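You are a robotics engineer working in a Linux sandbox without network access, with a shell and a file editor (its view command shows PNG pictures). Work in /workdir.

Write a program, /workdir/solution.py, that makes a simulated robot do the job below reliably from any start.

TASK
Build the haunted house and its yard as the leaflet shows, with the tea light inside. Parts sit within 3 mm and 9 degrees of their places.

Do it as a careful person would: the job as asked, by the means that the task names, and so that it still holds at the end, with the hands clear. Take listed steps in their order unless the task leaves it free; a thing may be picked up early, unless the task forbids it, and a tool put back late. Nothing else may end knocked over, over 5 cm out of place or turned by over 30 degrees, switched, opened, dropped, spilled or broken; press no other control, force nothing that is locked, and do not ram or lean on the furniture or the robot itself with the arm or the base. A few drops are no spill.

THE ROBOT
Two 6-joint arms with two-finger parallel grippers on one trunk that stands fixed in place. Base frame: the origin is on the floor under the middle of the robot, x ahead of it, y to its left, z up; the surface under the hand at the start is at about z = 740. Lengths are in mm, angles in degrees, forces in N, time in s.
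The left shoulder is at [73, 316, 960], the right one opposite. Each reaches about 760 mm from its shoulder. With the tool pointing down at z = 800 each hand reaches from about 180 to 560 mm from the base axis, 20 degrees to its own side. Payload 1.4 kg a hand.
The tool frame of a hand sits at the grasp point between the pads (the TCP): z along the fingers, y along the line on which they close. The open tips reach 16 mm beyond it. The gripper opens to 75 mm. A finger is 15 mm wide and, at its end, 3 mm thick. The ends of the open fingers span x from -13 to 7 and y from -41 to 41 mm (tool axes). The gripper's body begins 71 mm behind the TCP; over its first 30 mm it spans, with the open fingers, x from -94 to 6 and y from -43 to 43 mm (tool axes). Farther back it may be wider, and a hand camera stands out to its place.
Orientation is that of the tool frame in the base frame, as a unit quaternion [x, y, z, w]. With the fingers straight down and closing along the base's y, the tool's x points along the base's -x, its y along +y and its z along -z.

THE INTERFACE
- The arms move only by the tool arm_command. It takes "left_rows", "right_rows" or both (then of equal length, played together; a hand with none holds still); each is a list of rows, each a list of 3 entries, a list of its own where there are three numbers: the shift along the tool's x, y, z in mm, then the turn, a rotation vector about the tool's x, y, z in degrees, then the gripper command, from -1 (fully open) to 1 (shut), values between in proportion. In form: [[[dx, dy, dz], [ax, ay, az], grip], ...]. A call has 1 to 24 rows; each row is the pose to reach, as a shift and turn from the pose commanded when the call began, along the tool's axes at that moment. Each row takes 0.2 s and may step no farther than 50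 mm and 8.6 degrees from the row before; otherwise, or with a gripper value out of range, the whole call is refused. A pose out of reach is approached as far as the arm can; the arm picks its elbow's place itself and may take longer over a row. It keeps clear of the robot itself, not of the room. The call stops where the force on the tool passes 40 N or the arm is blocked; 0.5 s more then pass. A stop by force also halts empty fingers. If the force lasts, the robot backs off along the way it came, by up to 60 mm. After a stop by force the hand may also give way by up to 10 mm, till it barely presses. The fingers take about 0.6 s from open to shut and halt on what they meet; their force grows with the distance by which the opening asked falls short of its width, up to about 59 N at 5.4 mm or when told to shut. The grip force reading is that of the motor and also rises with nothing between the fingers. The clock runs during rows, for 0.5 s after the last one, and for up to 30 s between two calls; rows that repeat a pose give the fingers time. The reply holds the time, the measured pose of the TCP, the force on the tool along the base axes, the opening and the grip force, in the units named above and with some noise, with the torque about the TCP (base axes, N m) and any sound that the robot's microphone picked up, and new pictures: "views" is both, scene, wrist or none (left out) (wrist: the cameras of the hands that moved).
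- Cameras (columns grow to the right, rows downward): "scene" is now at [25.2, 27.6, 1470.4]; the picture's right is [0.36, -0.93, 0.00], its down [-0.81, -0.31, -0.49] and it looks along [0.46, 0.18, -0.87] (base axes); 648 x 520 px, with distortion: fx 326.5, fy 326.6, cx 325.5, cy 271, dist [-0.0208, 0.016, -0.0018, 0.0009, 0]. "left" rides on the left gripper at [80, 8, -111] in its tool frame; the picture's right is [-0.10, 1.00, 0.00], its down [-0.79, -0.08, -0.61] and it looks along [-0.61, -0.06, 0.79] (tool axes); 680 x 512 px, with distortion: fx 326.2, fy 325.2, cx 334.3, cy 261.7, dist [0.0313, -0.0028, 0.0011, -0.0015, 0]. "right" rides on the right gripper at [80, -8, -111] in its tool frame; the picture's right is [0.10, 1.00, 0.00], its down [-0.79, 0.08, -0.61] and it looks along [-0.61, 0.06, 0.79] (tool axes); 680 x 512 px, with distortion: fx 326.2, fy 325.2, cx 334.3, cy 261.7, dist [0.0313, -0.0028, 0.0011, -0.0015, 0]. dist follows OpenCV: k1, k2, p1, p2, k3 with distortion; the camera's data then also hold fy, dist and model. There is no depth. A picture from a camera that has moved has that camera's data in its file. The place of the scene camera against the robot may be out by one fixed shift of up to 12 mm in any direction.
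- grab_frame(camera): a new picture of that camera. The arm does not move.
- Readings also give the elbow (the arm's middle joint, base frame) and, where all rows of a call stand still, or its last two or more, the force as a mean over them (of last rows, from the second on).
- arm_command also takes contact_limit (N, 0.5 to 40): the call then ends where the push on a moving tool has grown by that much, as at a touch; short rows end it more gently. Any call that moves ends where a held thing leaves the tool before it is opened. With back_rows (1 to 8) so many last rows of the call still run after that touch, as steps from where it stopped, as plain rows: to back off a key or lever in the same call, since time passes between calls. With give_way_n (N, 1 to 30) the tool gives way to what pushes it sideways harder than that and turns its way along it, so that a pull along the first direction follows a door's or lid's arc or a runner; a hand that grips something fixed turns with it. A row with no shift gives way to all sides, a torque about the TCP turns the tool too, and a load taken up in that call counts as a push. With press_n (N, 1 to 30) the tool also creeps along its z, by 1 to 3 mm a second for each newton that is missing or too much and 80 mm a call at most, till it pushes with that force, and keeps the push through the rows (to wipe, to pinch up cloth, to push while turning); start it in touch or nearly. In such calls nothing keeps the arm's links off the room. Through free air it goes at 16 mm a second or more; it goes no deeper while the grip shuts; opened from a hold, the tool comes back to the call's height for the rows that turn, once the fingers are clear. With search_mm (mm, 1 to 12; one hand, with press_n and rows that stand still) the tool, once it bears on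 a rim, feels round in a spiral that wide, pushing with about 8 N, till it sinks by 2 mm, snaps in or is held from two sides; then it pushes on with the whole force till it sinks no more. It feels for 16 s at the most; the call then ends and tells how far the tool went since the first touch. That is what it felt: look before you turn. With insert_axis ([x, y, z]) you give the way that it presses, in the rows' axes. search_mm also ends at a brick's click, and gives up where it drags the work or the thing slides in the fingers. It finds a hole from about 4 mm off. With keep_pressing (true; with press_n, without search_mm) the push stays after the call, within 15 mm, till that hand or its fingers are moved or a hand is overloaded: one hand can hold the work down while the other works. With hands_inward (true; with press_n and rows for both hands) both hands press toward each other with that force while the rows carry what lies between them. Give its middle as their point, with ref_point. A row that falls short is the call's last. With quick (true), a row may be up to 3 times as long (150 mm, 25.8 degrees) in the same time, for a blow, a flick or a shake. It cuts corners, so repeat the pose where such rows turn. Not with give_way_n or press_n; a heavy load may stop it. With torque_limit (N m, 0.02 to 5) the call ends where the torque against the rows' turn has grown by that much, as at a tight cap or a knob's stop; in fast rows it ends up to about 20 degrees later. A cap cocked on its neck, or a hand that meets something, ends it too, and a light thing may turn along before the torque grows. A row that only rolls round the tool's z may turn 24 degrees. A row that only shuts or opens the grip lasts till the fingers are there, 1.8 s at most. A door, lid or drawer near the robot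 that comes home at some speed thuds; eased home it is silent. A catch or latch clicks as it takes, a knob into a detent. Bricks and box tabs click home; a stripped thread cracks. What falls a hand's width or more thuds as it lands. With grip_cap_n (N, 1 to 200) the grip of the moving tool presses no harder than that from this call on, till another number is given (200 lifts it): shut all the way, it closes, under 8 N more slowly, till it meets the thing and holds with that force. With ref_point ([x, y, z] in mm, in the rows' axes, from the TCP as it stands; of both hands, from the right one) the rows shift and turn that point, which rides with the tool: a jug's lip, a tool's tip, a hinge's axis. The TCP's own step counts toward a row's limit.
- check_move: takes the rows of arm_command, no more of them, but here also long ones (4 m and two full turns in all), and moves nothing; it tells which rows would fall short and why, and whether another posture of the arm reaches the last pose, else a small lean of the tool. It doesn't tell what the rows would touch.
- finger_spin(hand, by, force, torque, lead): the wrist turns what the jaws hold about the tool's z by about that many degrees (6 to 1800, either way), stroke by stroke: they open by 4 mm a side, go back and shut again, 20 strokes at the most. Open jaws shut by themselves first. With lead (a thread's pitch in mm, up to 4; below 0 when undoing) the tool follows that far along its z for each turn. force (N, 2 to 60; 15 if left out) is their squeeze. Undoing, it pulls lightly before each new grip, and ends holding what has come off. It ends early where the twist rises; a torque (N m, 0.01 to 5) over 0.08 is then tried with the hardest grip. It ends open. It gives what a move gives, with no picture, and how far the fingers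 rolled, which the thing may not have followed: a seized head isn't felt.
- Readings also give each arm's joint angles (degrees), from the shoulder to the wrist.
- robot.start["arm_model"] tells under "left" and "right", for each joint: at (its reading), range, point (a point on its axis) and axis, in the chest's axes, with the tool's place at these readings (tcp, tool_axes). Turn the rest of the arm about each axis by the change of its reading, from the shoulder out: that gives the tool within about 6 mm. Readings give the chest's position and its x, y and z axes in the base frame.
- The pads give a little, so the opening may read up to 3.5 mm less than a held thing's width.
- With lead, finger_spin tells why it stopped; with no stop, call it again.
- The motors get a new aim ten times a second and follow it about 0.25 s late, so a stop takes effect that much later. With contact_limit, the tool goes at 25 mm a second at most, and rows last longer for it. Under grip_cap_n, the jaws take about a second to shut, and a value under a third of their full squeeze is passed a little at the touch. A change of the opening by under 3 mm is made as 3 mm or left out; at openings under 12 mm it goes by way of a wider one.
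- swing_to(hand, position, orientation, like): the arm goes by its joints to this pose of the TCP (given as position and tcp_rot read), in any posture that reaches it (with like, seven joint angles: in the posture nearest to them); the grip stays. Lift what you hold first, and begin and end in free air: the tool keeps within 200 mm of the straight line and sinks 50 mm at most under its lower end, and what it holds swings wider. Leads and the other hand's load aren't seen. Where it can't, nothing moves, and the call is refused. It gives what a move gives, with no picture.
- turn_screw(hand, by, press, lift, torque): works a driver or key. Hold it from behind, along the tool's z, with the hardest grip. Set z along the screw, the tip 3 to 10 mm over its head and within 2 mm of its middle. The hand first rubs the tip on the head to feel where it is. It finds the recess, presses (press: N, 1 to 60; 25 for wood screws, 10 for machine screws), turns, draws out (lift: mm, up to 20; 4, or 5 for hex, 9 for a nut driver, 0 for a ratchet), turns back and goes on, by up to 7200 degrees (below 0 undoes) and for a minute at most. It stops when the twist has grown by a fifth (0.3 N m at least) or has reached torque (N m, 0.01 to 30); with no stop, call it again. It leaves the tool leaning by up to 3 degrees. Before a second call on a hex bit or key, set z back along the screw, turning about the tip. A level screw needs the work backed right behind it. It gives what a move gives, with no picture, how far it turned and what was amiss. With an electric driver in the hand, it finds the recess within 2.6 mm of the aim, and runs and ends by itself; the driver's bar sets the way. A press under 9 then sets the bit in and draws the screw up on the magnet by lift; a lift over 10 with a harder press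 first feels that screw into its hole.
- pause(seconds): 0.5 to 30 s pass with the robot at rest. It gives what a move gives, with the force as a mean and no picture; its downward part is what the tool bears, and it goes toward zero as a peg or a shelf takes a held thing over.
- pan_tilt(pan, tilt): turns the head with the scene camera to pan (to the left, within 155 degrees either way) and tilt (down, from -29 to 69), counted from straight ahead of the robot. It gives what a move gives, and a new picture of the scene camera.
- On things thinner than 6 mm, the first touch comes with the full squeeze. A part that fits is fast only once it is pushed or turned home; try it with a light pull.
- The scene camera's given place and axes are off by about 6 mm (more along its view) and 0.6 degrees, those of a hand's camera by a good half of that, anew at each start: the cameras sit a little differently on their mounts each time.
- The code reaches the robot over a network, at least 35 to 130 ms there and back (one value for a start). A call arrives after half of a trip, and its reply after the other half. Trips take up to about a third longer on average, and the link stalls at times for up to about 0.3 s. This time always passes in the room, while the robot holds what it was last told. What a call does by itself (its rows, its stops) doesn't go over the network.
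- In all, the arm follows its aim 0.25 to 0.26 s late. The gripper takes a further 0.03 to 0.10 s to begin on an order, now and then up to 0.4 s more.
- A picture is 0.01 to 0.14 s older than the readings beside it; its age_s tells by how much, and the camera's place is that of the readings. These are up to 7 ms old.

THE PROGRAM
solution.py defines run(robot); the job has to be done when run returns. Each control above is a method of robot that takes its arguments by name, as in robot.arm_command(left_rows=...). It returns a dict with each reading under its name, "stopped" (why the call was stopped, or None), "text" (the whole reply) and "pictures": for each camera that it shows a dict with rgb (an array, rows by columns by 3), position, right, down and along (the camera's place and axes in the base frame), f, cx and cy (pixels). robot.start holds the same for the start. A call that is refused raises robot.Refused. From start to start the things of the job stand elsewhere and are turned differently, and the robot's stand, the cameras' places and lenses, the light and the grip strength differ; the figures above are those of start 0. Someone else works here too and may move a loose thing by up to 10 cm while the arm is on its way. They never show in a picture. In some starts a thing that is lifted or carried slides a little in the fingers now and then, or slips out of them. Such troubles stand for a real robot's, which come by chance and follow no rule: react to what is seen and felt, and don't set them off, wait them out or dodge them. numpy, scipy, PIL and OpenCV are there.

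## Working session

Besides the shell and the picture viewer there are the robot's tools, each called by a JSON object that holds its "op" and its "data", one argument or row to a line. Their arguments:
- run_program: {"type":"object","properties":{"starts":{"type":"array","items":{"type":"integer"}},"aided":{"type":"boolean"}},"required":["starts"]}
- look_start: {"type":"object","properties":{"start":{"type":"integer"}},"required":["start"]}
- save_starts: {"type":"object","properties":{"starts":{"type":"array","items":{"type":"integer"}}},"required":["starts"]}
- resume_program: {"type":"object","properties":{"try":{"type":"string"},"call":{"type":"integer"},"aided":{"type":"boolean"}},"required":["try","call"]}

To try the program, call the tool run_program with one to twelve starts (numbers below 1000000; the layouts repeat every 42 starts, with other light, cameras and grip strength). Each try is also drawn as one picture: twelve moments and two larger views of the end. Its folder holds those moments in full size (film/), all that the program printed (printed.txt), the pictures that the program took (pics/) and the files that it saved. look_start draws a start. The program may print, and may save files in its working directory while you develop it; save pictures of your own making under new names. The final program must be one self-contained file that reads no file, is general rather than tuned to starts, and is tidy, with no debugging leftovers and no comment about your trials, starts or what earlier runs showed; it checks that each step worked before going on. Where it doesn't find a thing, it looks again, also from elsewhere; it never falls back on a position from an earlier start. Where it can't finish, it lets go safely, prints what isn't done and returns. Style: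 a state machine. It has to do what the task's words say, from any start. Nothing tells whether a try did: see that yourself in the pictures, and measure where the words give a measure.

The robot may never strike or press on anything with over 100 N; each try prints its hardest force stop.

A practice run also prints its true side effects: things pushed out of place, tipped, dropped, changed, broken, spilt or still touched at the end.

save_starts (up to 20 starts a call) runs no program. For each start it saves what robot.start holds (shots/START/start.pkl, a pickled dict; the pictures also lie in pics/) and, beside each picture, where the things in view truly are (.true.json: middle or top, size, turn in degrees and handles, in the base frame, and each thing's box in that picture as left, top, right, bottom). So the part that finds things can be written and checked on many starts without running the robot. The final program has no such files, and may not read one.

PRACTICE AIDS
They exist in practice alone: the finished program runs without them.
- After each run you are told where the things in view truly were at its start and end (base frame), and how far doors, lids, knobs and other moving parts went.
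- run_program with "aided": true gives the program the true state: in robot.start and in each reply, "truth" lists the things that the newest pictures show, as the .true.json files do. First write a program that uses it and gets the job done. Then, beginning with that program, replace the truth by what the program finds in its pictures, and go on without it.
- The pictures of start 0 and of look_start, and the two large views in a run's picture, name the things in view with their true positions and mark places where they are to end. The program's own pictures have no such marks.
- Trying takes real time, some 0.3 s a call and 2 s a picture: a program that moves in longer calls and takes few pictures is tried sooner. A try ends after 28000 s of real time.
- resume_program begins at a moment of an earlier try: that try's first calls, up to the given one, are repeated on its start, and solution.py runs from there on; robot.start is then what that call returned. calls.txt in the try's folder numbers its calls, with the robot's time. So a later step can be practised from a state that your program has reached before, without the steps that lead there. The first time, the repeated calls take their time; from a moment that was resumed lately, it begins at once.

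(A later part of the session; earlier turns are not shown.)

```bash
cd /workdir/dev; cat src/10_geometry.py src/20_models.py src/25_bodies.py src/28_kit.py
```

```text
import copy
import itertools
import math
from collections import Counter
from contextlib import suppress
from dataclasses import dataclass, replace
from enum import Enum, auto
from functools import cached_property, lru_cache

import cv2
import numpy as np
from scipy.sparse.csgraph import dijkstra
from scipy.spatial import ConvexHull
from scipy.spatial.transform import Rotation

# --------------------------------------------------------------------------
# Poses (4 x 4 matrices; mm and degrees)
# --------------------------------------------------------------------------


def turn(axis, degrees):
    """Turn about a coordinate axis; an array of angles gives an array of poses."""
    angle = np.radians(degrees)
    i, j = (axis + 1) % 3, (axis + 2) % 3
    T = np.zeros(np.shape(angle) + (4, 4))
    T[..., axis, axis] = T[..., 3, 3] = 1
    T[..., i, i] = T[..., j, j] = np.cos(angle)
    T[..., j, i] = np.sin(angle)
    T[..., i, j] = -T[..., j, i]
    return T


def shift(x=0.0, y=0.0, z=0.0):
    T = np.eye(4)
    T[:3, 3] = x, y, z
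    return T


def twist(v):
    """Pose from a shift and a rotation vector (six numbers, or rows of six)."""
    v = np.asarray(v, float)
    T = np.zeros(v.shape[:-1] + (4, 4))
    if v.ndim == 1:
        T[:3, :3] = cv2.Rodrigues(np.radians(v[3:]))[0]
    else:
        T[:, :3, :3] = Rotation.from_rotvec(v[:, 3:], degrees=True).as_matrix()
    T[..., :3, 3] = v[..., :3]
    T[..., 3, 3] = 1
    return T


def untwist(T):
    vector = Rotation.from_matrix(T[..., :3, :3]).as_rotvec(degrees=True)
    return np.concatenate([T[..., :3, 3], vector], -1)


inv = np.linalg.inv


def apply(T, points):
    """Points (n, 3) moved by a pose, or by each of an array of poses."""
    return np.asarray(points, float) @ np.swapaxes(T[..., :3, :3], -1, -2) + T[..., None, :3, 3]


def norm(v):
    return np.linalg.norm(v, axis=-1)


def unit(v):
    return v / np.maximum(norm(v), 1e-9)[..., None]


def gap(A, B):
    """Distance and angle between two poses."""
    d = untwist(inv(A) @ B)
    return norm(d[..., :3]), norm(d[..., 3:])


def heading(T):
    return math.degrees(math.atan2(T[1, 0], T[0, 0]))


def flat(x, y, z, yaw):
    return shift(x, y, z) @ turn(2, yaw)


# --------------------------------------------------------------------------
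# The robot
# --------------------------------------------------------------------------

SIDE = {"left": 1.0, "right": -1.0}
OTHER = {"left": "right", "right": "left"}
SHOULDER = np.array([60.0, 300.0, 960.0])
SHOULDER_OUT, UPPER_ARM, FOREARM, ELBOW_OUT, WRIST = 20.0, 264.0, 245.0, 60.0, 73.7
HAND = np.array([44.1, 0.0, 166.5])
JOINT_RANGE = np.array([[-148, 173], [-88, 118], [2, 175], [-88, 88], [2, 178], [-118, 118.0]])
FULL_OPENING = 75.0
DOWN = turn(1, 180)


def links(hand, q):
    """Frames of the six joints and of the tool, for one posture or rows of them."""
    s, q = SIDE[hand], np.asarray(q, float)
    steps = (shift(*SHOULDER * (1, s, 1)) @ turn(2, -s * q[..., 0]),
             shift(x=SHOULDER_OUT) @ turn(1, q[..., 1]),
             shift(z=UPPER_ARM) @ turn(1, q[..., 2]),
             shift(-ELBOW_OUT, 0, FOREARM) @ turn(1, q[..., 3]),
             shift(z=WRIST) @ turn(0, s * (90 - q[..., 4])),
             turn(2, -s * q[..., 5]),
             shift(*HAND))
    frames = [steps[0]]
    for step in steps[1:]:
        frames.append(frames[-1] @ step)
    return frames


def forward(hand, q):
    return links(hand, q)[-1]


def backward(hand, T):
    """Joint angles for a tool pose or an array of them; NaN where it is too far."""
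    s = SIDE[hand]
    wrist = T[..., :3, 3] - T[..., :3, 0] * HAND[0] - T[..., :3, 2] * HAND[2] - SHOULDER * (1, s, 1)
    azimuth = np.arctan2(wrist[..., 1], wrist[..., 0])
    cos, sin = np.cos(azimuth), np.sin(azimuth)
    sideways = cos[..., None] * T[..., 1, :3] - sin[..., None] * T[..., 0, :3]
    pitch = np.arctan2(cos * T[..., 0, 2] + sin * T[..., 1, 2], T[..., 2, 2]) % (2 * math.pi)
    lean, roll = np.arcsin(np.clip(-sideways[..., 2], -1, 1)), np.arctan2(sideways[..., 0], sideways[..., 1])
    out = np.hypot(wrist[..., 0], wrist[..., 1]) - SHOULDER_OUT - WRIST * np.sin(pitch)
    up = wrist[..., 2] - WRIST * np.cos(pitch)
    fore = math.hypot(FOREARM, ELBOW_OUT)
    cosine = (out**2 + up**2 - UPPER_ARM**2 - fore**2) / (2 * UPPER_ARM * fore)
    bend = np.arccos(np.where(abs(cosine) <= 1, cosine, np.nan))
    shoulder = np.arctan2(out, up) - np.arctan2(fore * np.sin(bend), UPPER_ARM + fore * cosine)
    elbow = bend + math.atan2(ELBOW_OUT, FOREARM)
    return np.degrees(np.stack([-s * azimuth, shoulder, elbow, pitch - shoulder - elbow, math.pi / 2 - s * lean, -s * roll], -1))


def drawn_in(hand, T, distance):
    """A tool pose, shifted toward the shoulder."""
    return shift(*distance * unit(SHOULDER * (1, SIDE[hand], 1) - apply(T, [-HAND])[0])) @ T


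def posture_of(hand, T):
    """Joint angles for a pose that the arm has taken, even at its very limit."""
    return next(q for q in (backward(hand, drawn_in(hand, T, short)) for short in range(0, 200, 2)) if not np.isnan(q).any())


def slack(q):
    """Degrees left to the nearest joint stop, or half the millimetres to a stretched arm; negative out of reach."""
    room = np.minimum(q - JOINT_RANGE[:, 0], JOINT_RANGE[:, 1] - q).min(-1)
    bend = q[..., 2] - math.degrees(math.atan2(ELBOW_OUT, FOREARM))
    return np.nan_to_num(np.minimum(room, (0.0196 * bend * abs(bend) - 1) / 2), nan=-90.0)


def hand_weight_torques(hand, q):
    """About the four joints that the hand's weight bends."""
    frames = links(hand, q)
    middle = apply(frames[-1], [(-35, 0, -110)])[..., 0, :]
    axes = [frames[j][..., :3, 1] for j in (1, 2, 3)] + [-SIDE[hand] * frames[4][..., :3, 0]]
    return np.stack([(axis * np.cross(middle - frames[j + 1][..., :3, 3], (0, 0, -0.012))).sum(-1)
                     for j, axis in enumerate(axes)], -1)


def camera_mount(hand):
    return shift(80.4, 7.9 * SIDE[hand], -111.3) @ turn(2, 90 + 5.6 * SIDE[hand]) @ turn(0, -37.76)
# --------------------------------------------------------------------------
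# The kit: every piece is a few extruded outlines
# --------------------------------------------------------------------------

TABLE_Z, BOARD, THICK, TAB, SLOT = 740.0, 12.0, 4.0, 7.7, 4.6


class Prism:
    """An outline with holes, extruded from `low` to `high` along the z of its frame.

    Cut edges are burnt dark. `face` tells how the faces look: "dark", "light" (lighter than
    anything seen in their holes), "lit" (lighter than all around), "painted" or "hidden".
    """

    CELL = 0.5

    def __init__(self, outline, low, high, face="painted", holes=(), frame=None, step=2.0, burnt=True):
        self.outline = np.asarray(outline, float)
        self.holes = [np.asarray(h, float)[::-1] for h in holes]
        self.low, self.high, self.face, self.burnt = low, high, face, burnt
        self.frame = np.eye(4) if frame is None else frame
        rims = [self._rim(self.outline, step)] + [self._rim(h, 2.0) for h in self.holes]
        self.points, self.normals, self.lengths = (np.concatenate(x) for x in zip(*rims))
        self.in_hole = np.arange(len(self.points)) >= len(rims[0][0])
        self.box = np.array([np.r_[self.outline.min(0), low], np.r_[self.outline.max(0), high]])
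        self.origin = self.box[0, :2] - 30
        size = np.int32((self.box[1, :2] + 30 - self.origin) / self.CELL)
        solid = np.zeros(size[::-1], np.uint8)
        cv2.fillPoly(solid, [np.int32(np.round((self.outline - self.origin) / self.CELL * 16))], 1, shift=4)
        self.field = self.CELL * (cv2.distanceTransform(1 - solid, cv2.DIST_L2, 5)
                                  - cv2.distanceTransform(solid, cv2.DIST_L2, 5) + solid)

    @staticmethod
    def _rim(corners, step):
        points, normals, lengths = [], [], []
        for a, b in zip(corners, np.roll(corners, -1, 0)):
            length = norm(b - a)
            if length < 1.2:
                continue
            along = (b - a) / length
            count = max(1, round((length - 1.5) / step))
            at = 0.75 + (np.arange(count) + 0.5) * (length - 1.5) / count
            points += list(a + at[:, None] * along)
            normals += [(along[1], -along[0])] * count
            lengths += [length / count] * count
        return np.array(points), np.array(normals), np.array(lengths)

    def distance(self, points):
        """Signed distance of points given in the prism's frame."""
        cells = (points[..., :2] - self.origin) / self.CELL
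        kept = np.clip(cells, 0, np.array(self.field.shape[::-1]) - 1.0)
        index = np.int32(kept + 0.5)
        side = self.field[index[..., 1], index[..., 0]] + 0.8 * self.CELL * norm(cells - kept)
        level = np.maximum(self.low - points[..., 2], points[..., 2] - self.high)
        return np.where((side > 0) & (level > 0), np.hypot(side, level), np.maximum(side, level))

    def hides(self, points, eye, margin):
        """Which of the points lie behind this prism, seen from the eye (all in its frame)."""
        first, last = ray_in_box(points, eye, self.box + [[-margin], [margin]])
        hit = np.flatnonzero(first < last)
        hidden = np.zeros(len(points), bool)
        at = first[hit, None] + (last - first)[hit, None] * np.linspace(0.02, 0.98, 16)
        probes = points[hit, None] + at[..., None] * (eye - points[hit])[:, None]
        hidden[hit] = self.distance(probes).min(1) < margin
        return hidden

    def edges(self, eye):
        """Edges facing the eye: points, tangents, way to the brighter side, whether that is known, length."""
        facing = ((eye[:2] - self.points) * self.normals).sum(1) > 0
        out = np.c_[self.normals, np.zeros(len(facing))]
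        along = np.cross((0, 0, 1.0), out)
        found = []
        for level, up in ((self.low, -1.0), (self.high, 1.0)):
            points = np.c_[self.points, np.full(len(facing), level)]
            if (eye[2] - level) * up <= 0:
                keep, bright, known = facing & ~self.in_hole, np.tile((0, 0, up), (len(out), 1)), self.burnt
            elif self.face == "dark":
                keep, bright, known = ~facing, out, True
            else:
                keep, bright = np.ones_like(facing), -out
                known = (facing & self.burnt) | (self.in_hole & (self.face == "light")) | (self.face == "lit")
            known = np.broadcast_to(known, keep.shape)
            found.append((points[keep], along[keep], bright[keep], known[keep], self.lengths[keep]))
        sides = unit(np.roll(self.outline, -1, 0) - self.outline) @ [[0, -1], [1, 0]]
        before = np.roll(sides, 1, 0)
        sight = eye[:2] - self.outline
        convex = before[:, 0] * sides[:, 1] - before[:, 1] * sides[:, 0] > 0
        grazed = np.flatnonzero(convex & ((sight * sides).sum(1) * (sight * before).sum(1) < 0))
        count = max(3, round((self.high - self.low) / 2))
        for part in (np.arange(count) + 1) / (count + 1):
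            n = len(grazed)
            found.append((np.c_[self.outline[grazed], np.full(n, self.low + part * (self.high - self.low))],
                          np.tile((0, 0, 1.0), (n, 1)), np.c_[(sides + before)[grazed], np.zeros(n)],
                          np.full(n, self.burnt), np.full(n, 2.0)))
        return [np.concatenate(x) for x in zip(*found)]


def ray_in_box(points, eye, box):
    """The stretch of each way from a point (0) to the eye (1) that lies in a box."""
    way = eye - points
    way = np.where(abs(way) < 1e-9, 1e-9, way)
    a, b = (box[0] - points) / way, (box[1] - points) / way
    return np.maximum(np.minimum(a, b).max(-1), 0), np.minimum(np.maximum(a, b).min(-1), 1)


def mirrored(half):
    """A closed outline from its right half, listed from the bottom up."""
    return list(half) + [(-x, z) for x, z in reversed(half) if x > 1e-6]


def arc(x, y, rx, ry, first, last, count):
    return [(x + rx * math.cos(a), y + ry * math.sin(a)) for a in np.radians(np.linspace(first, last, count))]


def circle(x, y, r, count=24):
    return arc(x, y, r, r, 0, 360 - 360 / count, count)


def oblong(x, y, width, depth):
    return [(x + i * width / 2, y + j * depth / 2) for i, j in ((-1, -1), (1, -1), (1, 1), (-1, 1))]


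def tab(half):
    return [(half - 1.5, 0), (half, 1.5), (half, TAB)]


def slit(x, mouth, end):
    """A cross-lap slit with a flared mouth, from left to right."""
    flare = mouth + math.copysign(2.3, end - mouth)
    return [(x - 3.6, mouth), (x - 2.3, flare), (x - 2.3, end), (x + 2.3, end), (x + 2.3, flare), (x + 3.6, mouth)]


def plate(outline, face="painted", holes=()):
    """An upright plate: x along it, y across it, z up from its foot."""
    return [Prism(outline, -THICK / 2, THICK / 2, face, holes, turn(0, 90))]


def gable(half_tab, holes):
    return plate(mirrored(tab(half_tab) + slit(42, TAB, 42.7) + [
        (54, TAB), (54, 77.7), (35.8, 93.9), (39.2, 97.7), (39, 99.8), (29.7, 108.1), (27.6, 108.2),
        (24.2, 104.2), (3.4, 122.7), (2.3, 120.7), (2.3, 110.7)]), holes=holes)


SHAPES = {
    "wall": plate(mirrored(tab(19) + [(54, TAB), (54, 77.7)] + slit(42, 77.7, 42.4)[::-1])),
    "door gable": gable(23, [[(-10.7, 13.5), (10.7, 13.5)] + arc(0, 44.5, 10.7, 10.7, 0, 180, 7)]),
    "window gable": gable(15, [circle(0, 85.7, 9.2, 14)]),
    "ridge": plate([(-63.5, 0)] + slit(-52, 0, 10.8) + slit(32, 0, 10.8) + [(63.5, 0), (63.5, 39)]
                   + slit(52, 39, 27.2)[::-1]
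                   + [p for x in (30.8, 16.5, 2.2, -12.1) for p in ((x + 4.3, 39), (x, 44.5), (x - 4.3, 39))]
                   + [(-26, 39), (-26, 56.6), (-23, 56.6), (-23, 63), (-47, 63), (-47, 56.6), (-44, 56.6),
                      (-44, 39), (-63.5, 39)]),
    "bat": plate(mirrored(slit(0, 0, 11.8)[3:] + [
        (8.3, 0), (11, 11.4), (19.4, 9.2), (23.4, 16), (31.8, 15), (36.8, 24.4), (28.2, 36.6), (16.4, 37.8),
        (9.2, 31.4), (7.2, 42), (3, 35.8)]), "dark"),
    "forked tree": plate(mirrored(tab(10) + [
        (15.5, TAB), (9.4, 20.5), (9.4, 57.5), (24, 77), (32, 83), (34.3, 86.5), (32, 89.5), (25, 87), (25, 109),
        (21, 111), (17.5, 109), (17, 80), (6.5, 65.5), (3.8, 65), (2.3, 62), (2.3, 37.5)]), "dark"),
    "tall tree": plate(mirrored(slit(0, 0, 30.5)[3:] + [
        (16.5, 0), (9.5, 16), (9.5, 68), (20, 79.5), (30, 81), (32, 84.5), (29.5, 87.5), (19, 85.5), (8.6, 76),
        (6.4, 91), (19.3, 106.5), (18, 110.5), (14.7, 110.3), (5.6, 100), (3.6, 122)]), "dark"),
    "fence": plate(mirrored(tab(27.2) + [(36.5, TAB)] + [
        p for x in (32, 19.2, 6.4) for p in ((x + 4.5, 39), (x + 4.5, 40.7), (x, 46.7), (x - 4.5, 40.7), (x - 4.5, 39))])),
    "ghost": plate(mirrored(tab(12) + [(18.5, TAB), (16.2, 35), (25, 42), (26, 45.5), (23, 48.5), (14.7, 45.3)]
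                            + arc(0, 51.5, 14.5, 14.5, 0, 90, 6))),
    "pumpkin": plate(mirrored(tab(15.7) + arc(7, 25, 18, 19, -55, 90, 9) + [(3.3, 43.6), (3.3, 52)])),
    "gravestone": plate(mirrored(tab(7.5) + [(13.5, TAB)] + arc(0, 34.2, 13.5, 13.5, 0, 90, 6))),
}

HOUSE = (-35.0, 42.0)
BASE_SLOTS = [(-35, 84, 30.6, SLOT), (-35, 0, 46.6, SLOT), (-77, 42, SLOT, 38.6), (7, 42, SLOT, 38.6),
              (74, 55, 20.6, SLOT), (48, -18, 15.6, SLOT), (92, -18, 15.6, SLOT), (22, -58, 32, SLOT),
              (70, -96, 55, SLOT), (-70, -96, 55, SLOT), (-85, -52, 24.6, SLOT)]
SHAPES["base"] = [Prism(oblong(0, 0, 228, 220), -BOARD, 0, "light",
                        [oblong(*s) for s in BASE_SLOTS] + [circle(*HOUSE, 20.3)], step=6)]

ROOF_SLOPE, DORMER = 41.63, 16.0
SHAPES["roof board"] = [  # x down the slope from the slots' middle, z up from the underside
    Prism([(-32.1, -52)] + [p for y in np.arange(-45.5, 46, 13) for p in arc(36.9, y, 6.5, 6.5, -90, 60, 6)]
          + [(36.9, 52), (-32.1, 52)], 0, THICK, "dark", [oblong(0, y, 15.6, SLOT) for y in (-42, 42)]),
    Prism(oblong(1, 0, 26, 24), THICK, THICK + DORMER, "hidden"),
    Prism(oblong(1, 0, 23, 21), THICK + DORMER, THICK + DORMER + 0.1, "lit")]
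SHAPES["tea light"] = [Prism(circle(0, 0, 19, 32), 0, 18, "lit", burnt=False),
                       Prism(circle(0, 0, 4.5, 10), 18, 37, "hidden")]
SHAPES["rack"] = [Prism(oblong(0, 0, 260, 290), -BOARD, 0, step=6)]


@lru_cache(maxsize=None)
def kind_of(name):
    return next(kind for kind in SHAPES if kind in name)


def skin_of(kind):
    """Points on a piece's edges."""
    return np.concatenate([apply(prism.frame, np.c_[rim, np.full(len(rim), level)])
                           for prism in SHAPES[kind] for level in (prism.low, prism.high)
                           for rim in (prism.outline, prism.points[~prism.in_hole][::2])])


SKINS = {kind: skin_of(kind) for kind in SHAPES}


# --------------------------------------------------------------------------
# The room that the robot takes up
# --------------------------------------------------------------------------


class Hull:
    """A convex solid, given by its corners."""

    def __init__(self, corners, spacing):
        self.corners = np.array(corners, float)
        hull = ConvexHull(self.corners)
        self.planes = np.unique(hull.equations.round(4), axis=0)
        dense = []
        for a, b, c in self.corners[hull.simplices]:
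            n = int(max(norm(b - a), norm(c - a), norm(c - b)) * 3 / spacing) + 1
            dense += [a + (b - a) * i / n + (c - a) * j / n for i in range(n + 1) for j in range(n + 1 - i)]
        dense = np.array(dense)
        skin, far = list(self.corners), norm(dense[:, None] - self.corners).min(1)
        while far.max() > 0.7 * spacing:
            skin.append(dense[far.argmax()])
            far = np.minimum(far, norm(dense - skin[-1]))
        self.skin = np.array(skin)

    def distance(self, points):
        return (points @ self.planes[:, :3].T + self.planes[:, 3]).max(-1)

    def hides(self, points, eye, margin):
        here = points @ self.planes[:, :3].T + self.planes[:, 3] - margin
        there = self.planes[:, :3] @ eye + self.planes[:, 3] - margin
        cut = here / np.where(here == there, 1e-9, here - there)
        first = np.where(here > 0, np.where(there > 0, 2, cut), 0).max(1)
        return first < np.where((here <= 0) & (there > 0), cut, 1).min(1)


def block(x, y, z):
    return [(i, j, k) for i in x for j in y for k in z]


FINGER_CUTS = [block((-5, 6.5), (0, 2.5), (15.5,)), block((-25, 6.5), (0, 6), (-9,)),
               block((-73, 6.5), (0, 23), (-52,)), block((-94, 6.5), (0, 29), (-71,))]
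FINGER = [Hull(a + b, spacing) for a, b, spacing in zip(FINGER_CUTS, FINGER_CUTS[1:], (5, 9, 13))]
HOUSING = [Hull(block((-94, 6), (-46, 46), (-101, -66)), 14),
           Hull([(x, y, z) for x, y in circle(-44, 0, 36, 8) for z in (-175, -101)], 20)]
CAMERA_BOX = block((-15, 15), (-15, 15), (-28, 2))
CAMERA = {hand: [Hull(apply(camera_mount(hand), CAMERA_BOX), 12),
                 Hull(block((-10,), (-6, 8), (-140, -124)) + list(apply(camera_mount(hand), block((-8, 8), (-8, 8), (-14,)))), 16)]
          for hand in SIDE}


def hand_solids(hand, opening):
    """The hand's solids, each with its frame in the tool's."""
    jaws = [np.diag([1.0, side, 1, 1]) @ shift(y=opening / 2) for side in (1, -1)]
    return [(hull, jaw) for jaw in jaws for hull in FINGER] + [(hull, np.eye(4)) for hull in HOUSING + CAMERA[hand]]


@lru_cache(maxsize=64)
def hand_skin(hand, opening):
    return np.concatenate([apply(frame, hull.skin) for hull, frame in hand_solids(hand, opening)])


ARM_BALLS = ([(1, (0, 0, z), 42) for z in (0, 55, 110, 165, 215)] + [(2, (0, 0, 0), 55), (2, (-55, 0, 15), 55)]
             + [(2, (-60, 0, z), 42) for z in (70, 115, 160, 200)] + [(3, (0, 0, 0), 48), (3, (0, 0, 36), 48), (3, (-58, 0, 70), 44), (4, (0, 0, 0), 42)])
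ARM_RADII = np.array([radius for _, _, radius in ARM_BALLS], float)
ARM_BERTHS = ARM_RADII + ([0] * 5 + [30] * 2 + [12] * 4 + [0] * 4)  # the robot keeps the other arm well off an elbow


def arm_balls(frames):
    return np.stack([apply(frames[link], [point])[..., 0, :] for link, point, _ in ARM_BALLS], -2)
# --------------------------------------------------------------------------
# The leaflet, and how each piece can be held
# --------------------------------------------------------------------------

TOP, RACK_DEPTH, RECESS_DEPTH = TABLE_Z + BOARD, 8.0, 8.0


@dataclass(eq=False)
class Spot:
    """Somewhere for a piece to sit."""
    board: str
    place: np.ndarray  # in the board's frame
    joint: str = "slot"  # or "lap", "pegs", "recess", "flat"
    stroke: float = TAB  # from where the piece first meets its mates to its place
    mates: tuple = ()


def rack_slots(rack, places):
    return {name: Spot(rack, flat(x, y, -RACK_DEPTH, yaw), "slot", RACK_DEPTH) for name, (x, y, yaw) in places.items()}


STOCK = rack_slots("left rack", {
    "door gable": (-68, 105, 0), "window gable": (68, 105, 0), "forked tree": (-60, 20, 0), "tall tree": (60, 20, 0),
    "left wall": (-68, -55, 0), "right wall": (68, -55, 0), "ridge": (-54.3, -120, 180), "bat": (80, -120, 0),
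}) | rack_slots("right rack", {
    "left gravestone": (-105, 30, 0), "ghost": (-35, 30, 0), "right gravestone": (30, 30, 0), "pumpkin": (98, 30, 0),
    "left fence": (-60, 100, 0), "right fence": (60, 100, 0)})

RACKS, WALLS, GABLES = ("left rack", "right rack"), ("left wall", "right wall"), ("window gable", "door gable")
BOARDS, LYING = ("base",) + RACKS, Spot(None, np.eye(4), "flat", 0)
ROOFS = ("left roof board", "right roof board")
LOOSE, TOP_HEAVY = ROOFS + ("tea light",), ("forked tree", "tall tree", "bat")
ON_SLOPE = turn(1, ROOF_SLOPE) @ shift(x=40.3)
LEAFLET = {  # in the order of its steps
    "tea light": Spot("base", flat(*HOUSE, -RECESS_DEPTH, 0), "recess", RECESS_DEPTH),
    "left wall": Spot("base", flat(-77, 42, -TAB, 90)),
    "right wall": Spot("base", flat(7, 42, -TAB, 90)),
    "window gable": Spot("base", flat(-35, 84, -TAB, 0), "lap", 70, WALLS),
    "door gable": Spot("base", flat(-35, 0, -TAB, 0), "lap", 70, WALLS),
    "ridge": Spot("base", flat(-35, 32, 92.2, -90), "lap", 22.8, GABLES),
    "left roof board": Spot("base", flat(*HOUSE, 118.7, 180) @ ON_SLOPE, "pegs", 7.0, GABLES),
    "right roof board": Spot("base", flat(*HOUSE, 118.7, 0) @ ON_SLOPE, "pegs", 7.0, GABLES),
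    "bat": Spot("base", flat(-35, -20, 107.6, 0), "lap", 23.6, ("ridge",)),
    "forked tree": Spot("base", flat(74, 55, -TAB, 0)),
    "tall tree": Spot("base", flat(74, 55, 0, 90), "lap", 57.3, ("forked tree",)),
    "left gravestone": Spot("base", flat(48, -18, -TAB, 0)),
    "right gravestone": Spot("base", flat(92, -18, -TAB, 0)),
    "pumpkin": Spot("base", flat(22, -58, -TAB, 0)),
    "ghost": Spot("base", flat(-85, -52, -TAB, 0)),
    "left fence": Spot("base", flat(-70, -96, -TAB, 0)),
    "right fence": Spot("base", flat(70, -96, -TAB, 0)),
}


def poses_at(spot, name):
    """The poses, in the board's frame, in which a piece sits rightly at a spot."""
    if kind_of(name) == "tea light":
        yaws = range(0, 360, 45)
    else:
        yaws = (0,) if spot is LEAFLET[name] and kind_of(name) in ("ridge", "roof board") else (0, 180)
    return [spot.place @ turn(2, yaw) for yaw in yaws]


def half_foot(name):
    """Half the length of the part of a plate that stands in a slot."""
    outline = SHAPES[kind_of(name)][0].outline
    return outline[outline[:, 1] < 3, 0].max()


FINGERTIP, PAD = 15.5, 5.0  # beyond the tool's point
PAD_PLACES = {  # where the middle of the pads may lie on each plate, the best first
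    "wall": [(0, 56)], "door gable": [(0, 95), (0, 75)], "window gable": [(0, 102), (0, 66)],
    "ridge": [(-10, 24), (10, 24)], "bat": [(-14, 26), (14, 26)], "forked tree": [(0, 48), (0, 56), (0, 36)],
    "tall tree": [(0, 88), (0, 98)], "fence": [(0, 29)], "ghost": [(0, 46), (0, 55), (0, 34)],
    "pumpkin": [(0, 30), (0, 35)], "gravestone": [(0, 31), (0, 38)],
}
EDGE_PLACES = {  # x, z, width
    "gravestone": (0, 27, 27.0), "forked tree": (0, 40, 18.8), "tall tree": (0, 55, 19.0), "ghost": (0, 23, 34.8),
    "ridge": (-35, 59.8, 24.0), "pumpkin": (0, 25, 50.0)}


@dataclass
class Grasp:
    pose: np.ndarray  # of the tool, in the piece's frame
    width: float
    cost: float


def face_grasps(pads):
    return [Grasp(shift(x, 0, z) @ turn(1, tilt) @ turn(2, flip) @ DOWN @ shift(z=-PAD), THICK, (tilt / 45)**2 + 0.2 * rank)
            for rank, (x, z) in enumerate(pads) for tilt in range(-70, 71, 10) for flip in (0, 180)]


def edge_grasps(kind, x, z, width):
    """Grasps of a narrow plate by its two edges, which let the hand lean out of the plate's plane."""
    grasps = [Grasp(flat(x, 0, z, 90) @ turn(1, tilt) @ turn(2, flip) @ DOWN @ shift(z=-PAD), width, 6 + (tilt / 60)**2)
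              for tilt in range(-60, 61, 15) for flip in (0, 180)]
    prism = SHAPES[kind][0]
    return [grasp for grasp in grasps
            if prism.distance(apply(inv(prism.frame) @ grasp.pose, hand_skin("left", width + 9))).min() > 2]


def side_grasps(x, y, lowest, sides, tilts):
    """Grasps of an upright block by its sides (closing direction: width), with the fingers above a level."""
    grasps = []
    for (yaw, width), tilt, flip in itertools.product(sides.items(), tilts, (0, 180)):
        pose = turn(1, tilt) @ turn(2, flip) @ DOWN @ shift(z=3 - FINGERTIP)
        depth = apply(pose, np.concatenate(FINGER_CUTS))[:, 2].min()
        if depth > -7:
            grasps.append(Grasp(flat(x, y, lowest - depth, yaw) @ pose, width, (tilt / 35)**2))
    return grasps


GRASPS = {kind: face_grasps(pads) for kind, pads in PAD_PLACES.items()}
for kind, place in EDGE_PLACES.items():
    GRASPS[kind] += edge_grasps(kind, *place)
GRASPS["roof board"] = side_grasps(1, 0, THICK + 1.5, {0: 24, 90: 26}, range(-50, 51, 10))
GRASPS["tea light"] = side_grasps(0, 0, RECESS_DEPTH + 0.5, {0: 38, 30: 38, 60: 38, 90: 38, 120: 38, 150: 38}, (-30, -15, 0, 15, 30))
GRASPS["base"] = (side_grasps(-84.2, 42, -6.5, {90: 59.6}, range(-50, 51, 10))
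                  + side_grasps(-35, 85.7, -6.5, {0: 48.6}, range(-50, 51, 10)))


def hooking(joint, side):
    """How a piece is led into a tight joint: it leans, so that one edge dips in, and is drawn against the far wall.

    Gives that edge in the piece's frame, the way to draw it along y, and the lean.
    """
    edge, draw, lean = {"slot": (2.0, 1, 16.0), "recess": (19.0, 1, 9.0), "pegs": (44.0, -1, 12.0)}[joint]
    return np.array([0, edge * side, 0]), draw * side, -lean * side


def leaning(edge, lean, offset):
    """A piece's pose, relative to its upright pose at the joint's mouth, when it leans about an edge."""
    return shift(*(edge + offset)) @ turn(0, lean) @ shift(*-edge)
```

```bash
cd /workdir/dev; cat src/45_eyes.py src/50_moving.py src/65_finding.py
```

```text
class Eyes:
    def __init__(self, robot, belief, rng):
        self.robot, self.belief, self.rng = robot, belief, rng
        self.lenses = {camera: Lens(data) for camera, data in robot.start["pictures"].items()}

    def take(self, camera):
        return Picture(camera, self.robot.grab_frame(camera=camera)["pictures"][camera])

    def match(self, picture, edges, relation, least_share, floor=None):
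        """Fit edges to a picture; None if they are not in view."""
        T, H, prior = self.belief.predict(relation)
        if len(edges) < 12 or edges.in_picture(picture, T)[2].sum() < 8:
            return None
        fit = fine_fit(picture, edges, T, prior, coarse_fit(picture, edges, T, prior, self.rng))
        fit.found, fit.lesson = fit.share > least_share and fit.surprise < 60, (relation, H, prior)
        if floor is not None:
            gained = inv(fit.covariance) - inv(prior)
            fit.covariance = inv(inv(prior) + gained @ inv(np.eye(6) + np.diag(np.square(floor)) @ gained))
        return fit

    def accept(self, fit):
        if fit:
            self.belief.learn(*fit.lesson, fit.pose, fit.covariance)
        return fit

    def fingers(self, picture):
        hand = picture.camera
        return self.accept(self.match(picture, finger_edges(self.belief.arms[hand].opening),
                                      lambda x: inv(self.belief.mount(hand, x)), 0.5))

    def thing(self, picture, name, without=None, least_share=0.5):
        """Fit a thing, with the pieces that stand in it, where it is believed to be."""
        belief, room = self.belief, Room(self.belief)
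        view = belief.camera(picture)
        names = [name] + [child for child in belief.children(name) if child != without]
        edges = Edges.join([room.edges_seen(part, view, picture.camera, picture).moved(
            inv(room.poses[name]) @ room.poses[part]) for part in names])
        fit = self.match(picture, edges, lambda x: inv(belief.camera(picture, x)) @ belief.pose(name, x),
                         least_share, [0.4] * 3 + [0.15] * 3 if len(names) > 1 else None)
        if fit and name in LOOSE:
            fit.found = all(gap(view @ fit.pose, room.poses[other])[0] > 30 for other in LOOSE if other != name)
        return fit

    def find(self, picture, name, moves=None, frame=np.eye(4), without=None):
        """Learn where a thing is. If it fits poorly, it is also sought as far round as it may have moved."""
        fit = self.thing(picture, name, without)
        if fit is not None and moves is not None and (fit.share < 0.75 or fit.surprise > 25):
            before = self.belief.P.copy()
            self.belief.loosen(name, moves, frame)
            wider = self.thing(picture, name, without)
            sure = wider and (name in BOARDS or wider.share > 0.68 and wider.amount > 25)
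            if sure and wider.share > fit.share + (0.1 if fit.surprise < 25 else -0.03):
                return self.accept(wider)
            self.belief.P = before
        return self.accept(fit)

    def likely_poses(self, picture, name, area, level, yaws, count, apart):
        """The upright poses within an area that fit a picture best, judged coarsely."""
        belief = self.belief
        view, middle = belief.camera(picture), np.mean(area, 0)
        parts = [(name, np.eye(4))] + [(child, belief.local(child)) for child in belief.children(name)]
        blur = 8 if kind_of(name) in ("base", "rack") else 4
        step = 0.65 * blur * norm(view[:3, 3] - (*middle, level)) / picture.focal[0]
        spots = np.array([shift(x, y, level) for x in np.arange(area[0][0], area[1][0], step)
                          for y in np.arange(area[0][1], area[1][1], step)])
        poses, scores = [], []
        for yaw in yaws:
            eye = inv(flat(*middle, level, yaw)) @ view
            edges = Edges.join([facing_edges(SHAPES[kind_of(part)], (inv(local) @ eye)[:3, 3]).moved(local)
                                for part, local in parts])
            poses.append(spots @ turn(2, yaw))
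            scores.append(edge_scores(picture, edges, inv(view) @ poses[-1], blur, 20 * blur))
        poses, scores, best = np.concatenate(poses), np.concatenate(scores), []
        for _ in range(count):
            best.append(poses[scores.argmax()])
            scores[norm(poses[:, :2, 3] - best[-1][:2, 3]) < apart] = -9
        return best

    def choose(self, picture, name, poses, spread, least_share=0.5):
        """Put a thing at the one of several poses where it fits the picture best; gives that fit."""
        belief, rated = self.belief, []
        before = belief.things[name].parent, belief.local(name), spread
        for pose in poses:
            belief.put(name, None, pose, spread)
            fit = self.thing(picture, name, least_share=least_share)
            if fit:
                rated.append((fit.share * min(fit.amount, 30), fit, pose))
        if not rated:
            belief.put(name, *before)
            return None
        _, fit, pose = max(rated, key=lambda entry: entry[0])
        belief.put(name, None, pose, np.multiply(spread, (10, 10, 1, 1, 1, 5)))
        fit.lesson = (fit.lesson[0], *belief.predict(fit.lesson[0])[1:])
        return self.accept(fit)

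    def viewpoints(self, hand, target, distances, count=5000, elevations=(12, 90)):
        """Reachable tool poses from which the hand's camera has a point in its clear field."""
        rng, mount = self.rng, camera_mount(hand)
        rise = np.degrees(np.arcsin(rng.uniform(*np.sin(np.radians(elevations)), count)))
        views = (shift(*target) @ turn(2, rng.uniform(0, 360, count)) @ turn(0, 90 + rise)
                 @ twist(np.outer(-rng.uniform(*distances, count), np.eye(6)[2]))
                 @ turn(2, rng.uniform(0, 360, count)) @ turn(0, -rng.uniform(8, 20, count)))
        tools = views @ inv(mount)
        postures = self.belief.postures(hand, tools)
        good = slack(postures) > 7
        return tools[good], views[good], postures[good]

    def best_views(self, hand, target, names, distances, elevations=(12, 90), facing=None, alone=False):
        """Free tool poses that show the named things, the most telling first."""
        room = Room(self.belief)
        tools, views, postures = self.viewpoints(hand, target, distances, elevations=elevations)
        effort = norm((postures - room.postures[hand]) * (1, 1, 1, 0.5, 0.5, 0.3)) / 100
        aslant = 0 if facing is None else 1 - abs(unit(views[:, :3, 3] - target) @ facing)
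        order = np.argsort(0.5 * effort + 2 * aslant + self.rng.uniform(0, 1, len(tools)))
        free = []
        for batch in np.array_split(order[:600], 12):
            if len(free) < 24 and len(batch):
                free += list(batch[room.clearance(hand, tools[batch], alone=alone, rough=True) > 20])
        rated = []
        for i in free[:24]:
            room.suppose(hand, tools[i])
            gain = sum(self.gain(room, name, views[i], hand) for name in names)
            rated.append((gain - effort[i], i))
        return [tools[i] for _, i in sorted(rated, reverse=True)]

    def gain(self, room, name, view, camera):
        """How much a picture would tell about where a thing is."""
        lens, T = self.lenses[camera], inv(view) @ room.poses[name]
        edges = room.edges_seen(name, view, camera, lens)
        if len(edges) < 12:
            return -5.0
        _, normals, weights = edges.in_picture(lens, T)
        J = np.einsum("ni,nia->na", normals, pixel_jacobian(lens, edges, T))
        J *= np.maximum(self.belief.spread(name), [0.3] * 3 + [0.1] * 3)
        return np.linalg.slogdet(np.eye(6) + (J.T * weights) @ J / (0.35 + weights.sum() / 300))[1] / 2
# --------------------------------------------------------------------------
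# Moving the arms
# --------------------------------------------------------------------------

STICTION = np.array([0.09, 0.42, 0.22, 0.2, 0.1, 0.3])  # how far each joint trails its command while it moves
STIFFNESS = np.array([80, 80, 80, 12, 10, 10]) * 1000 * math.pi / 180  # N mm per degree


class Trouble(Exception):
    """A step did not go as it should."""


class NoRoute(Trouble):
    """An arm cannot get there; it has touched nothing."""


def between(A, B, step=49.0, turn_step=8.4):
    """Poses on the straight way from A to B, without A."""
    d = untwist(inv(A) @ B)
    count = max(1, math.ceil(norm(d[:3]) / step), math.ceil(norm(d[3:]) / turn_step))
    return ramp(A, B, count)


def lead(move):
    """What the joints' commands must be ahead by, against their friction, for a move of the joints."""
    return STICTION * np.clip(move / 0.08, -1, 1)


def ramp(A, B, count):
    return list(A @ twist(np.arange(1, count + 1)[:, None] / count * untwist(inv(A) @ B)))


class Arms:
    def __init__(self, robot, belief, rng):
        self.robot, self.belief, self.rng = robot, belief, rng
        belief.read(robot.start)
        self.aims = {hand: arm.reading for hand, arm in belief.arms.items()}
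        self.grips = {hand: -1.0 for hand in SIDE}

    def play(self, hand, aims, **options):
        """Lead a hand through poses given as the arm reads them."""
        aims = [pose for A, B in zip([self.aims[hand], *aims], aims) for pose in between(A, B)]
        for first in range(0, len(aims), 24):
            some = aims[first:first + 24]
            steps = untwist(inv(self.aims[hand]) @ np.array(some))
            rows = [[step[:3].tolist(), step[3:].tolist(), self.grips[hand]] for step in steps]
            reply = self.robot.arm_command(**{hand + "_rows": rows}, **options)
            self.belief.read(reply)
            short = next((reply[key] for key in reply if "reach" in key), None)
            self.aims[hand] = self.belief.arms[hand].reading if short or reply["stopped"] else some[-1]
            if short:
                raise NoRoute(f"the {hand} arm fell short: {short}")
            if reply["stopped"]:
                raise Trouble(f"the {hand} arm stopped: {reply['stopped']}")

    def set_opening(self, hand, opening):
        """The jaws go to this opening with the hand's next move."""
        self.grips[hand] = 1 - 2 * opening / FULL_OPENING

    def jaws(self, hand, opening, **options):
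        self.set_opening(hand, opening)
        self.play(hand, [self.aims[hand]] * 2, **options)

    def posture_for(self, hand, goal):
        """The posture for a true tool pose, or for one a little short of it."""
        for short in (0, 2, 4):
            posture = self.belief.posture(hand, drawn_in(hand, goal, short))
            if slack(posture) > -1:
                return posture
        raise NoRoute(f"a pose is out of the {hand} arm's reach")

    def travel(self, hand, posture, insist=False, step=45.0):
        """Go to a posture round all obstacles; if it insists, also by a narrow way."""
        room = Room(self.belief)
        room.openings[hand] = max(room.openings[hand], (1 - self.grips[hand]) * FULL_OPENING / 2)
        route = room.route(hand, posture, self.rng) or insist and room.route(hand, posture, self.rng, 4.0)
        if not route:
            raise NoRoute(f"no free way for the {hand} arm")
        aims, last = [], posture_of(hand, self.aims[hand])
        for q in route:
            fine = forward(hand, last + np.linspace(0, 1, 41)[:, None] * (q - last))
            distances, angles = gap(fine[:-1], fine[1:])
            along = np.r_[0, np.cumsum(np.maximum(distances / step, angles / 7.5))]
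            parts = np.interp(np.linspace(0, along[-1], math.ceil(along[-1]) + 2)[1:], along, np.linspace(0, 1, 41))
            aims += list(forward(hand, last + parts[:, None] * (q - last)))
            aims.append(aims[-1])
            last = q
        self.play(hand, aims)

    def park(self, hand, posture=PARKED):
        if abs(self.belief.arms[hand].joints - posture).max() > 3:
            self.travel(hand, posture, posture is PARKED)

    def park_both(self):
        """One arm may be in the other's way, so each gets a second turn."""
        for hand in SIDE:
            with suppress(NoRoute):
                self.park(hand)
        for hand in SIDE:
            self.park(hand)

    def go(self, hand, goal, then=()):
        """Travel to a true tool pose. The other arm makes way for it, and for the poses that follow."""
        posture, other = self.posture_for(hand, goal), OTHER[hand]
        for aside in (self.belief.arms[other].joints, HOME, PARKED):
            room = Room(self.belief).suppose(other, self.belief.tools(other, aside))
            if aside is PARKED or room.from_other_arm(hand, np.array([goal, *then])).min() > 22:
                try:
                    self.park(other, aside)
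                    return self.travel(hand, posture, aside is PARKED)
                except NoRoute:
                    if aside is PARKED:
                        raise

    def slide(self, hand, *goals, step=15.0):
        """Go straight to each of some true tool poses."""
        aims, last = [], posture_of(hand, self.belief.arms[hand].reading)
        for goal in goals:
            wanted = self.posture_for(hand, goal)
            start, end = forward(hand, np.array([last, wanted]) + lead(wanted - last))
            aims += [start] + between(start, end, step, 3.0)
            last = wanted
        self.play(hand, aims)

    def settle(self, hand, goal, tolerance, frame=np.eye(4), tries=4):
        """Correct the tool's pose until a frame that rides on it is where it should be."""
        for _ in range(tries):
            if (abs(untwist(inv(goal @ frame) @ self.belief.pose(hand) @ frame)[:3]) < tolerance).all():
                return
            self.slide(hand, goal)

    def bearing(self, hand, goal, force, point, way=(0, 0, 0)):
        """The command under which the tool, at a true pose and about to move a short way, exerts a force at a point."""
        wanted = self.posture_for(hand, goal)
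        moved = apply(forward(hand, wanted + np.vstack([np.zeros(6), 0.01 * np.eye(6)])), apply(inv(goal), [point]))[:, 0]
        torques = (moved[1:] - moved[0]) @ force / math.radians(0.01)
        return forward(hand, wanted + lead(self.posture_for(hand, shift(*way) @ goal) - wanted) + torques / STIFFNESS)

    def relax(self, hand):
        """Stop pushing, and stay where the arm is."""
        self.play(hand, ramp(self.aims[hand], self.belief.arms[hand].reading, 2))
# --------------------------------------------------------------------------
# Finding the things
# --------------------------------------------------------------------------

TABLE = np.array([(200, -560), (700, 600)])
NOWHERE = shift(z=-500)
IN_SLOT = [0.5, 0.2, 0.2, 0.5, 0.2, 0.2]
LOOSE_IN_PLACE = np.array([1.5, 1.5, 2.5, 3, 2.5, 2])
BOARD_MOVES, LOOSE_MOVES = [8, 8, 0, 0, 0, 4], [6, 6, 2, 3, 3, 7]


@dataclass
class Search:
    """How a thing is sought in a picture from afar."""
    side: tuple  # the range of y where it is sought first
    yaws: range
    candidates: int
    spread: list
    alike: tuple = (np.eye(4),)  # poses in which it looks much the same


RACK_YAWS, ROOF_ALIKE = range(-114, -65, 6), (np.eye(4), flat(9, 0, 0, 180))
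SEARCHES = {
    "base": Search((-200, 300), range(0, 360, 8), 2, [8, 8, 0.1, 0.05, 0.05, 4], tuple(turn(2, [0, 90, 180, 270]))),
    "left rack": Search((100, 560), RACK_YAWS, 3, [8, 8, 0.1, 0.05, 0.05, 4]),
    "right rack": Search((-480, 0), RACK_YAWS, 3, [8, 8, 0.1, 0.05, 0.05, 4]),
    "left roof board": Search((-480, 100), range(0, 180, 12), 4, [5, 5, 3, 4, 4, 7], ROOF_ALIKE),
    "right roof board": Search((-480, 100), range(0, 180, 12), 4, [5, 5, 3, 4, 4, 7], ROOF_ALIKE),
    "tea light": Search((-520, 100), range(1), 6, [4, 4, 5, 6, 6, 0]),
}


class Missing(Trouble):
    """A thing is not where it was."""

    def __init__(self, name):
        super().__init__(f"the {name} is not where it was")
        self.name = name


def tilt_of(pose):
    return math.degrees(math.acos(min(1.0, pose[2, 2])))


class Finder:
    def __init__(self, robot, belief, arms, eyes):
        self.robot, self.belief, self.arms, self.eyes = robot, belief, arms, eyes
        for name in SEARCHES:
            belief.put(name, None, NOWHERE, [0] * 6)
        for name, spot in STOCK.items():
            belief.put(name, spot.board, spot.place, IN_SLOT)
        belief.keep_out = [(np.eye(4), np.array([(200, -900, 0), (1200, 900, 885.0)]))]
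        self.behind, self.front = None, None

    def search(self, picture, name, widely):
        """Seek a thing in one picture: near where it last was, or else on its side of the table."""
        search, last = SEARCHES[name], self.belief.pose(name)
        area, yaws = np.c_[TABLE[:, 0], search.side], search.yaws
        if widely:
            area, yaws = TABLE, range(0, 360, yaws.step) if len(yaws) > 1 else yaws
        elif last[2, 3] > 0:
            area = last[:2, 3] + [[-130], [130]]
            yaws = heading(last) + np.arange(-42, 43, 6) if name in RACKS else yaws
        poses = self.eyes.likely_poses(picture, name, area, TOP - 4 * (name == "tea light"), yaws, search.candidates, 40)
        others = np.array([self.belief.pose(other)[:3, 3] for other in LOOSE if other != name])
        poses = [pose @ alike for pose in poses for alike in search.alike
                 if name in BOARDS or norm(others - pose[:3, 3]).min() > 45]
        return self.eyes.choose(picture, name, poses, search.spread)

    def overviews(self):
        """Pictures of the whole table: from the head with the arms out of its way, then from elsewhere."""
        self.arms.park_both()
        yield self.eyes.take("scene")
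        for pan in (0, -25, 25):
            yield Picture("scene", self.robot.pan_tilt(pan=pan, tilt=58)["pictures"]["scene"])
        for hand in SIDE:
            self.arms.park(hand, np.array([15, 0, 80, 80, 90, 0.0]))
            yield self.eyes.take(hand)
            self.arms.park(hand)

    def survey(self, names):
        """Find things from afar; gives those that were not found."""
        for attempt, picture in enumerate(self.overviews()):
            for name in (name for name in BOARDS if name not in names):
                self.eyes.find(picture, name, BOARD_MOVES)
            names = [name for name in names if not self.search(picture, name, attempt > 0)]
            if not names:
                break
        if not set(names) & set(BOARDS):
            self.fence_in()
        return names

    def fence_in(self):
        """Keep the arms high wherever other things may stand: behind the boards and beside the kit."""
        corners = {name: footprint(name, self.belief.pose(name)) for name in SEARCHES if self.belief.pose(name)[2, 3] > 0}
        if self.behind is None:
            x = np.mean([self.belief.pose(rack)[0, 3] for rack in RACKS])
            self.front = min(corners[rack][:, 0].min() for rack in RACKS)
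            foot = max(x + 185, corners["base"][:, 0].max() + 35)
            self.behind = [(self.belief.pose("left rack"), np.array([(-200, 170, -50), (170, 500, 115.0)])),
                           (shift(foot, 0, TABLE_Z) @ turn(1, 25), np.array([(0, -1200, 0), (600, 1200, 330.0)]))]
        across = np.concatenate(list(corners.values()))[:, 1]
        self.belief.keep_out = self.behind + [(np.eye(4), np.array([(200, low, 0), (1200, high, 860.0)])) for low, high in (
            (across.max() + 120, 1200), (-1200, across.min() - 120))]

    def view(self, hand, views):
        """Take a picture from the first of some tool poses that the hand can get to."""
        for tool in views[:5]:
            try:
                self.arms.go(hand, tool)
                return self.eyes.take(hand)
            except NoRoute:
                continue
        return None

    def boards_in(self, picture, without=None):
        return {name: self.eyes.find(picture, name, BOARD_MOVES, without=without) for name in BOARDS}

    def calibrate(self, hand, wanted=4):
        """Learn an arm's errors from pictures of its fingers and of the base in unlike postures."""
        used, good = [self.belief.arms[hand].joints], 0
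        for _ in range(wanted + 3):
            tools, _, postures = self.eyes.viewpoints(hand, self.belief.pose("base")[:3, 3], (250, 340), elevations=(42, 90))
            unlike = np.min([norm((postures - q) * (0.5, 1, 1, 1, 1, 0.5)) for q in used], 0)
            tools = tools[np.argsort(abs(unlike - 60) + norm(postures - used[-1]) / 8)[:100]]
            picture = self.view(hand, tools[Room(self.belief).clearance(hand, tools, alone=True, rough=True) > 27])
            if picture is None:
                continue
            used.append(self.belief.arms[hand].joints)
            if good < 2:
                self.eyes.fingers(picture)
            good += bool(self.boards_in(picture)["base"])
            if good == wanted:
                return
        raise Missing("base")

    def close_views(self, name, count, distances=(170, 250), elevations=(45, 90)):
        """Pictures of a thing from nearby, by the nearer hand first."""
        middle = apply(self.belief.pose(name), SKINS[kind_of(name)]).mean(0)
        for hand in sorted(SIDE, key=lambda hand: -SIDE[hand] * middle[1]):
            for _ in range(count):
                picture = self.view(hand, self.eyes.best_views(hand, middle, [name], distances, elevations, alone=True))
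                if picture is not None:
                    yield picture

    def examine(self, name):
        """A close look at a loose thing, which may lie either way round, and aslant on a board's edge."""
        search, last = SEARCHES[name], self.belief.pose(name)
        level = [flat(*last[:2, 3], TOP + 0.5, heading(last)) @ alike for alike in search.alike]
        aslant = [pose @ shift(z=10) @ turn(2, way) @ turn(0, 20) @ turn(2, -way) @ shift(z=-10)
                  for pose in level for way in range(0, 360, 60)]
        lower = [shift(z=-BOARD) @ pose for pose in level]
        for picture in self.close_views(name, 2):
            self.boards_in(picture)
            spread = np.multiply(search.spread, (1, 1, 1.5, 1.2, 1.2, 1))
            fit = self.eyes.choose(picture, name, level, spread, 0.75) or self.eyes.choose(picture, name, level + lower + aslant, spread, 0.6)
            if fit:
                pose = self.belief.pose(name)
                support = min((TABLE_Z, TOP), key=lambda z: abs(z - pose[2, 3]))
                if tilt_of(pose) < 6 and abs(pose[2, 3] - support) < 5:
                    self.belief.put(name, None, flat(*pose[:2, 3], support, heading(pose)), np.multiply(spread, 0.3))
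                    self.eyes.find(picture, name)
                return
        raise Missing(name)

    def offset(self, picture, name):
        """How far a piece is seen from the place it was put in, as distance and angle; None if the picture cannot tell."""
        belief = self.belief
        if not self.eyes.find(picture, belief.things[name].parent, BOARD_MOVES, without=name):
            return None
        before = belief.x.copy(), belief.P.copy()
        belief.loosen(name, LOOSE_IN_PLACE * (1, 1, 1, 1, 1, name != "tea light"))
        fit = self.eyes.find(picture, name)
        middle = shift(*SKINS[kind_of(name)].mean(0))
        offset, doubt = gap(belief.things[name].nominal @ middle, belief.local(name) @ middle), belief.spread(name)[2]
        belief.x, belief.P = before
        if fit:
            return offset if doubt < 1.4 else None
        return None if fit is None or fit.share > 0.35 else (math.inf, math.inf)

    def sits(self, picture, name):
        """Whether a piece is seen in the place it was put in; None if the picture cannot tell."""
        offset = self.offset(picture, name)
        return offset and bool(offset[0] < 2.9 and offset[1] < 6)

    def confirm(self, name, cameras=()):
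        """Whether a piece sits where it was put, by pictures from where the hands are and, if need be, from elsewhere."""
        against = 0
        for picture in itertools.chain(map(self.eyes.take, cameras), self.close_views(name, 2, (170, 300), (20, 70))):
            sits = self.sits(picture, name)
            if sits:
                self.eyes.find(picture, name)
                return True
            against += sits is not None
            if against > 2:
                break
        return False

    def displaced(self, names):
        """Those of the pieces on the base that are seen to be out of their places."""
        verdicts = {name: set() for name in names}
        for picture in self.close_views("base", 1, (230, 320), (30, 60)):
            for name in (name for name in names if True not in verdicts[name]):
                verdicts[name].add(self.sits(picture, name))
        return [name for name in names if verdicts[name] - {None} == {False} and not self.confirm(name)]
```

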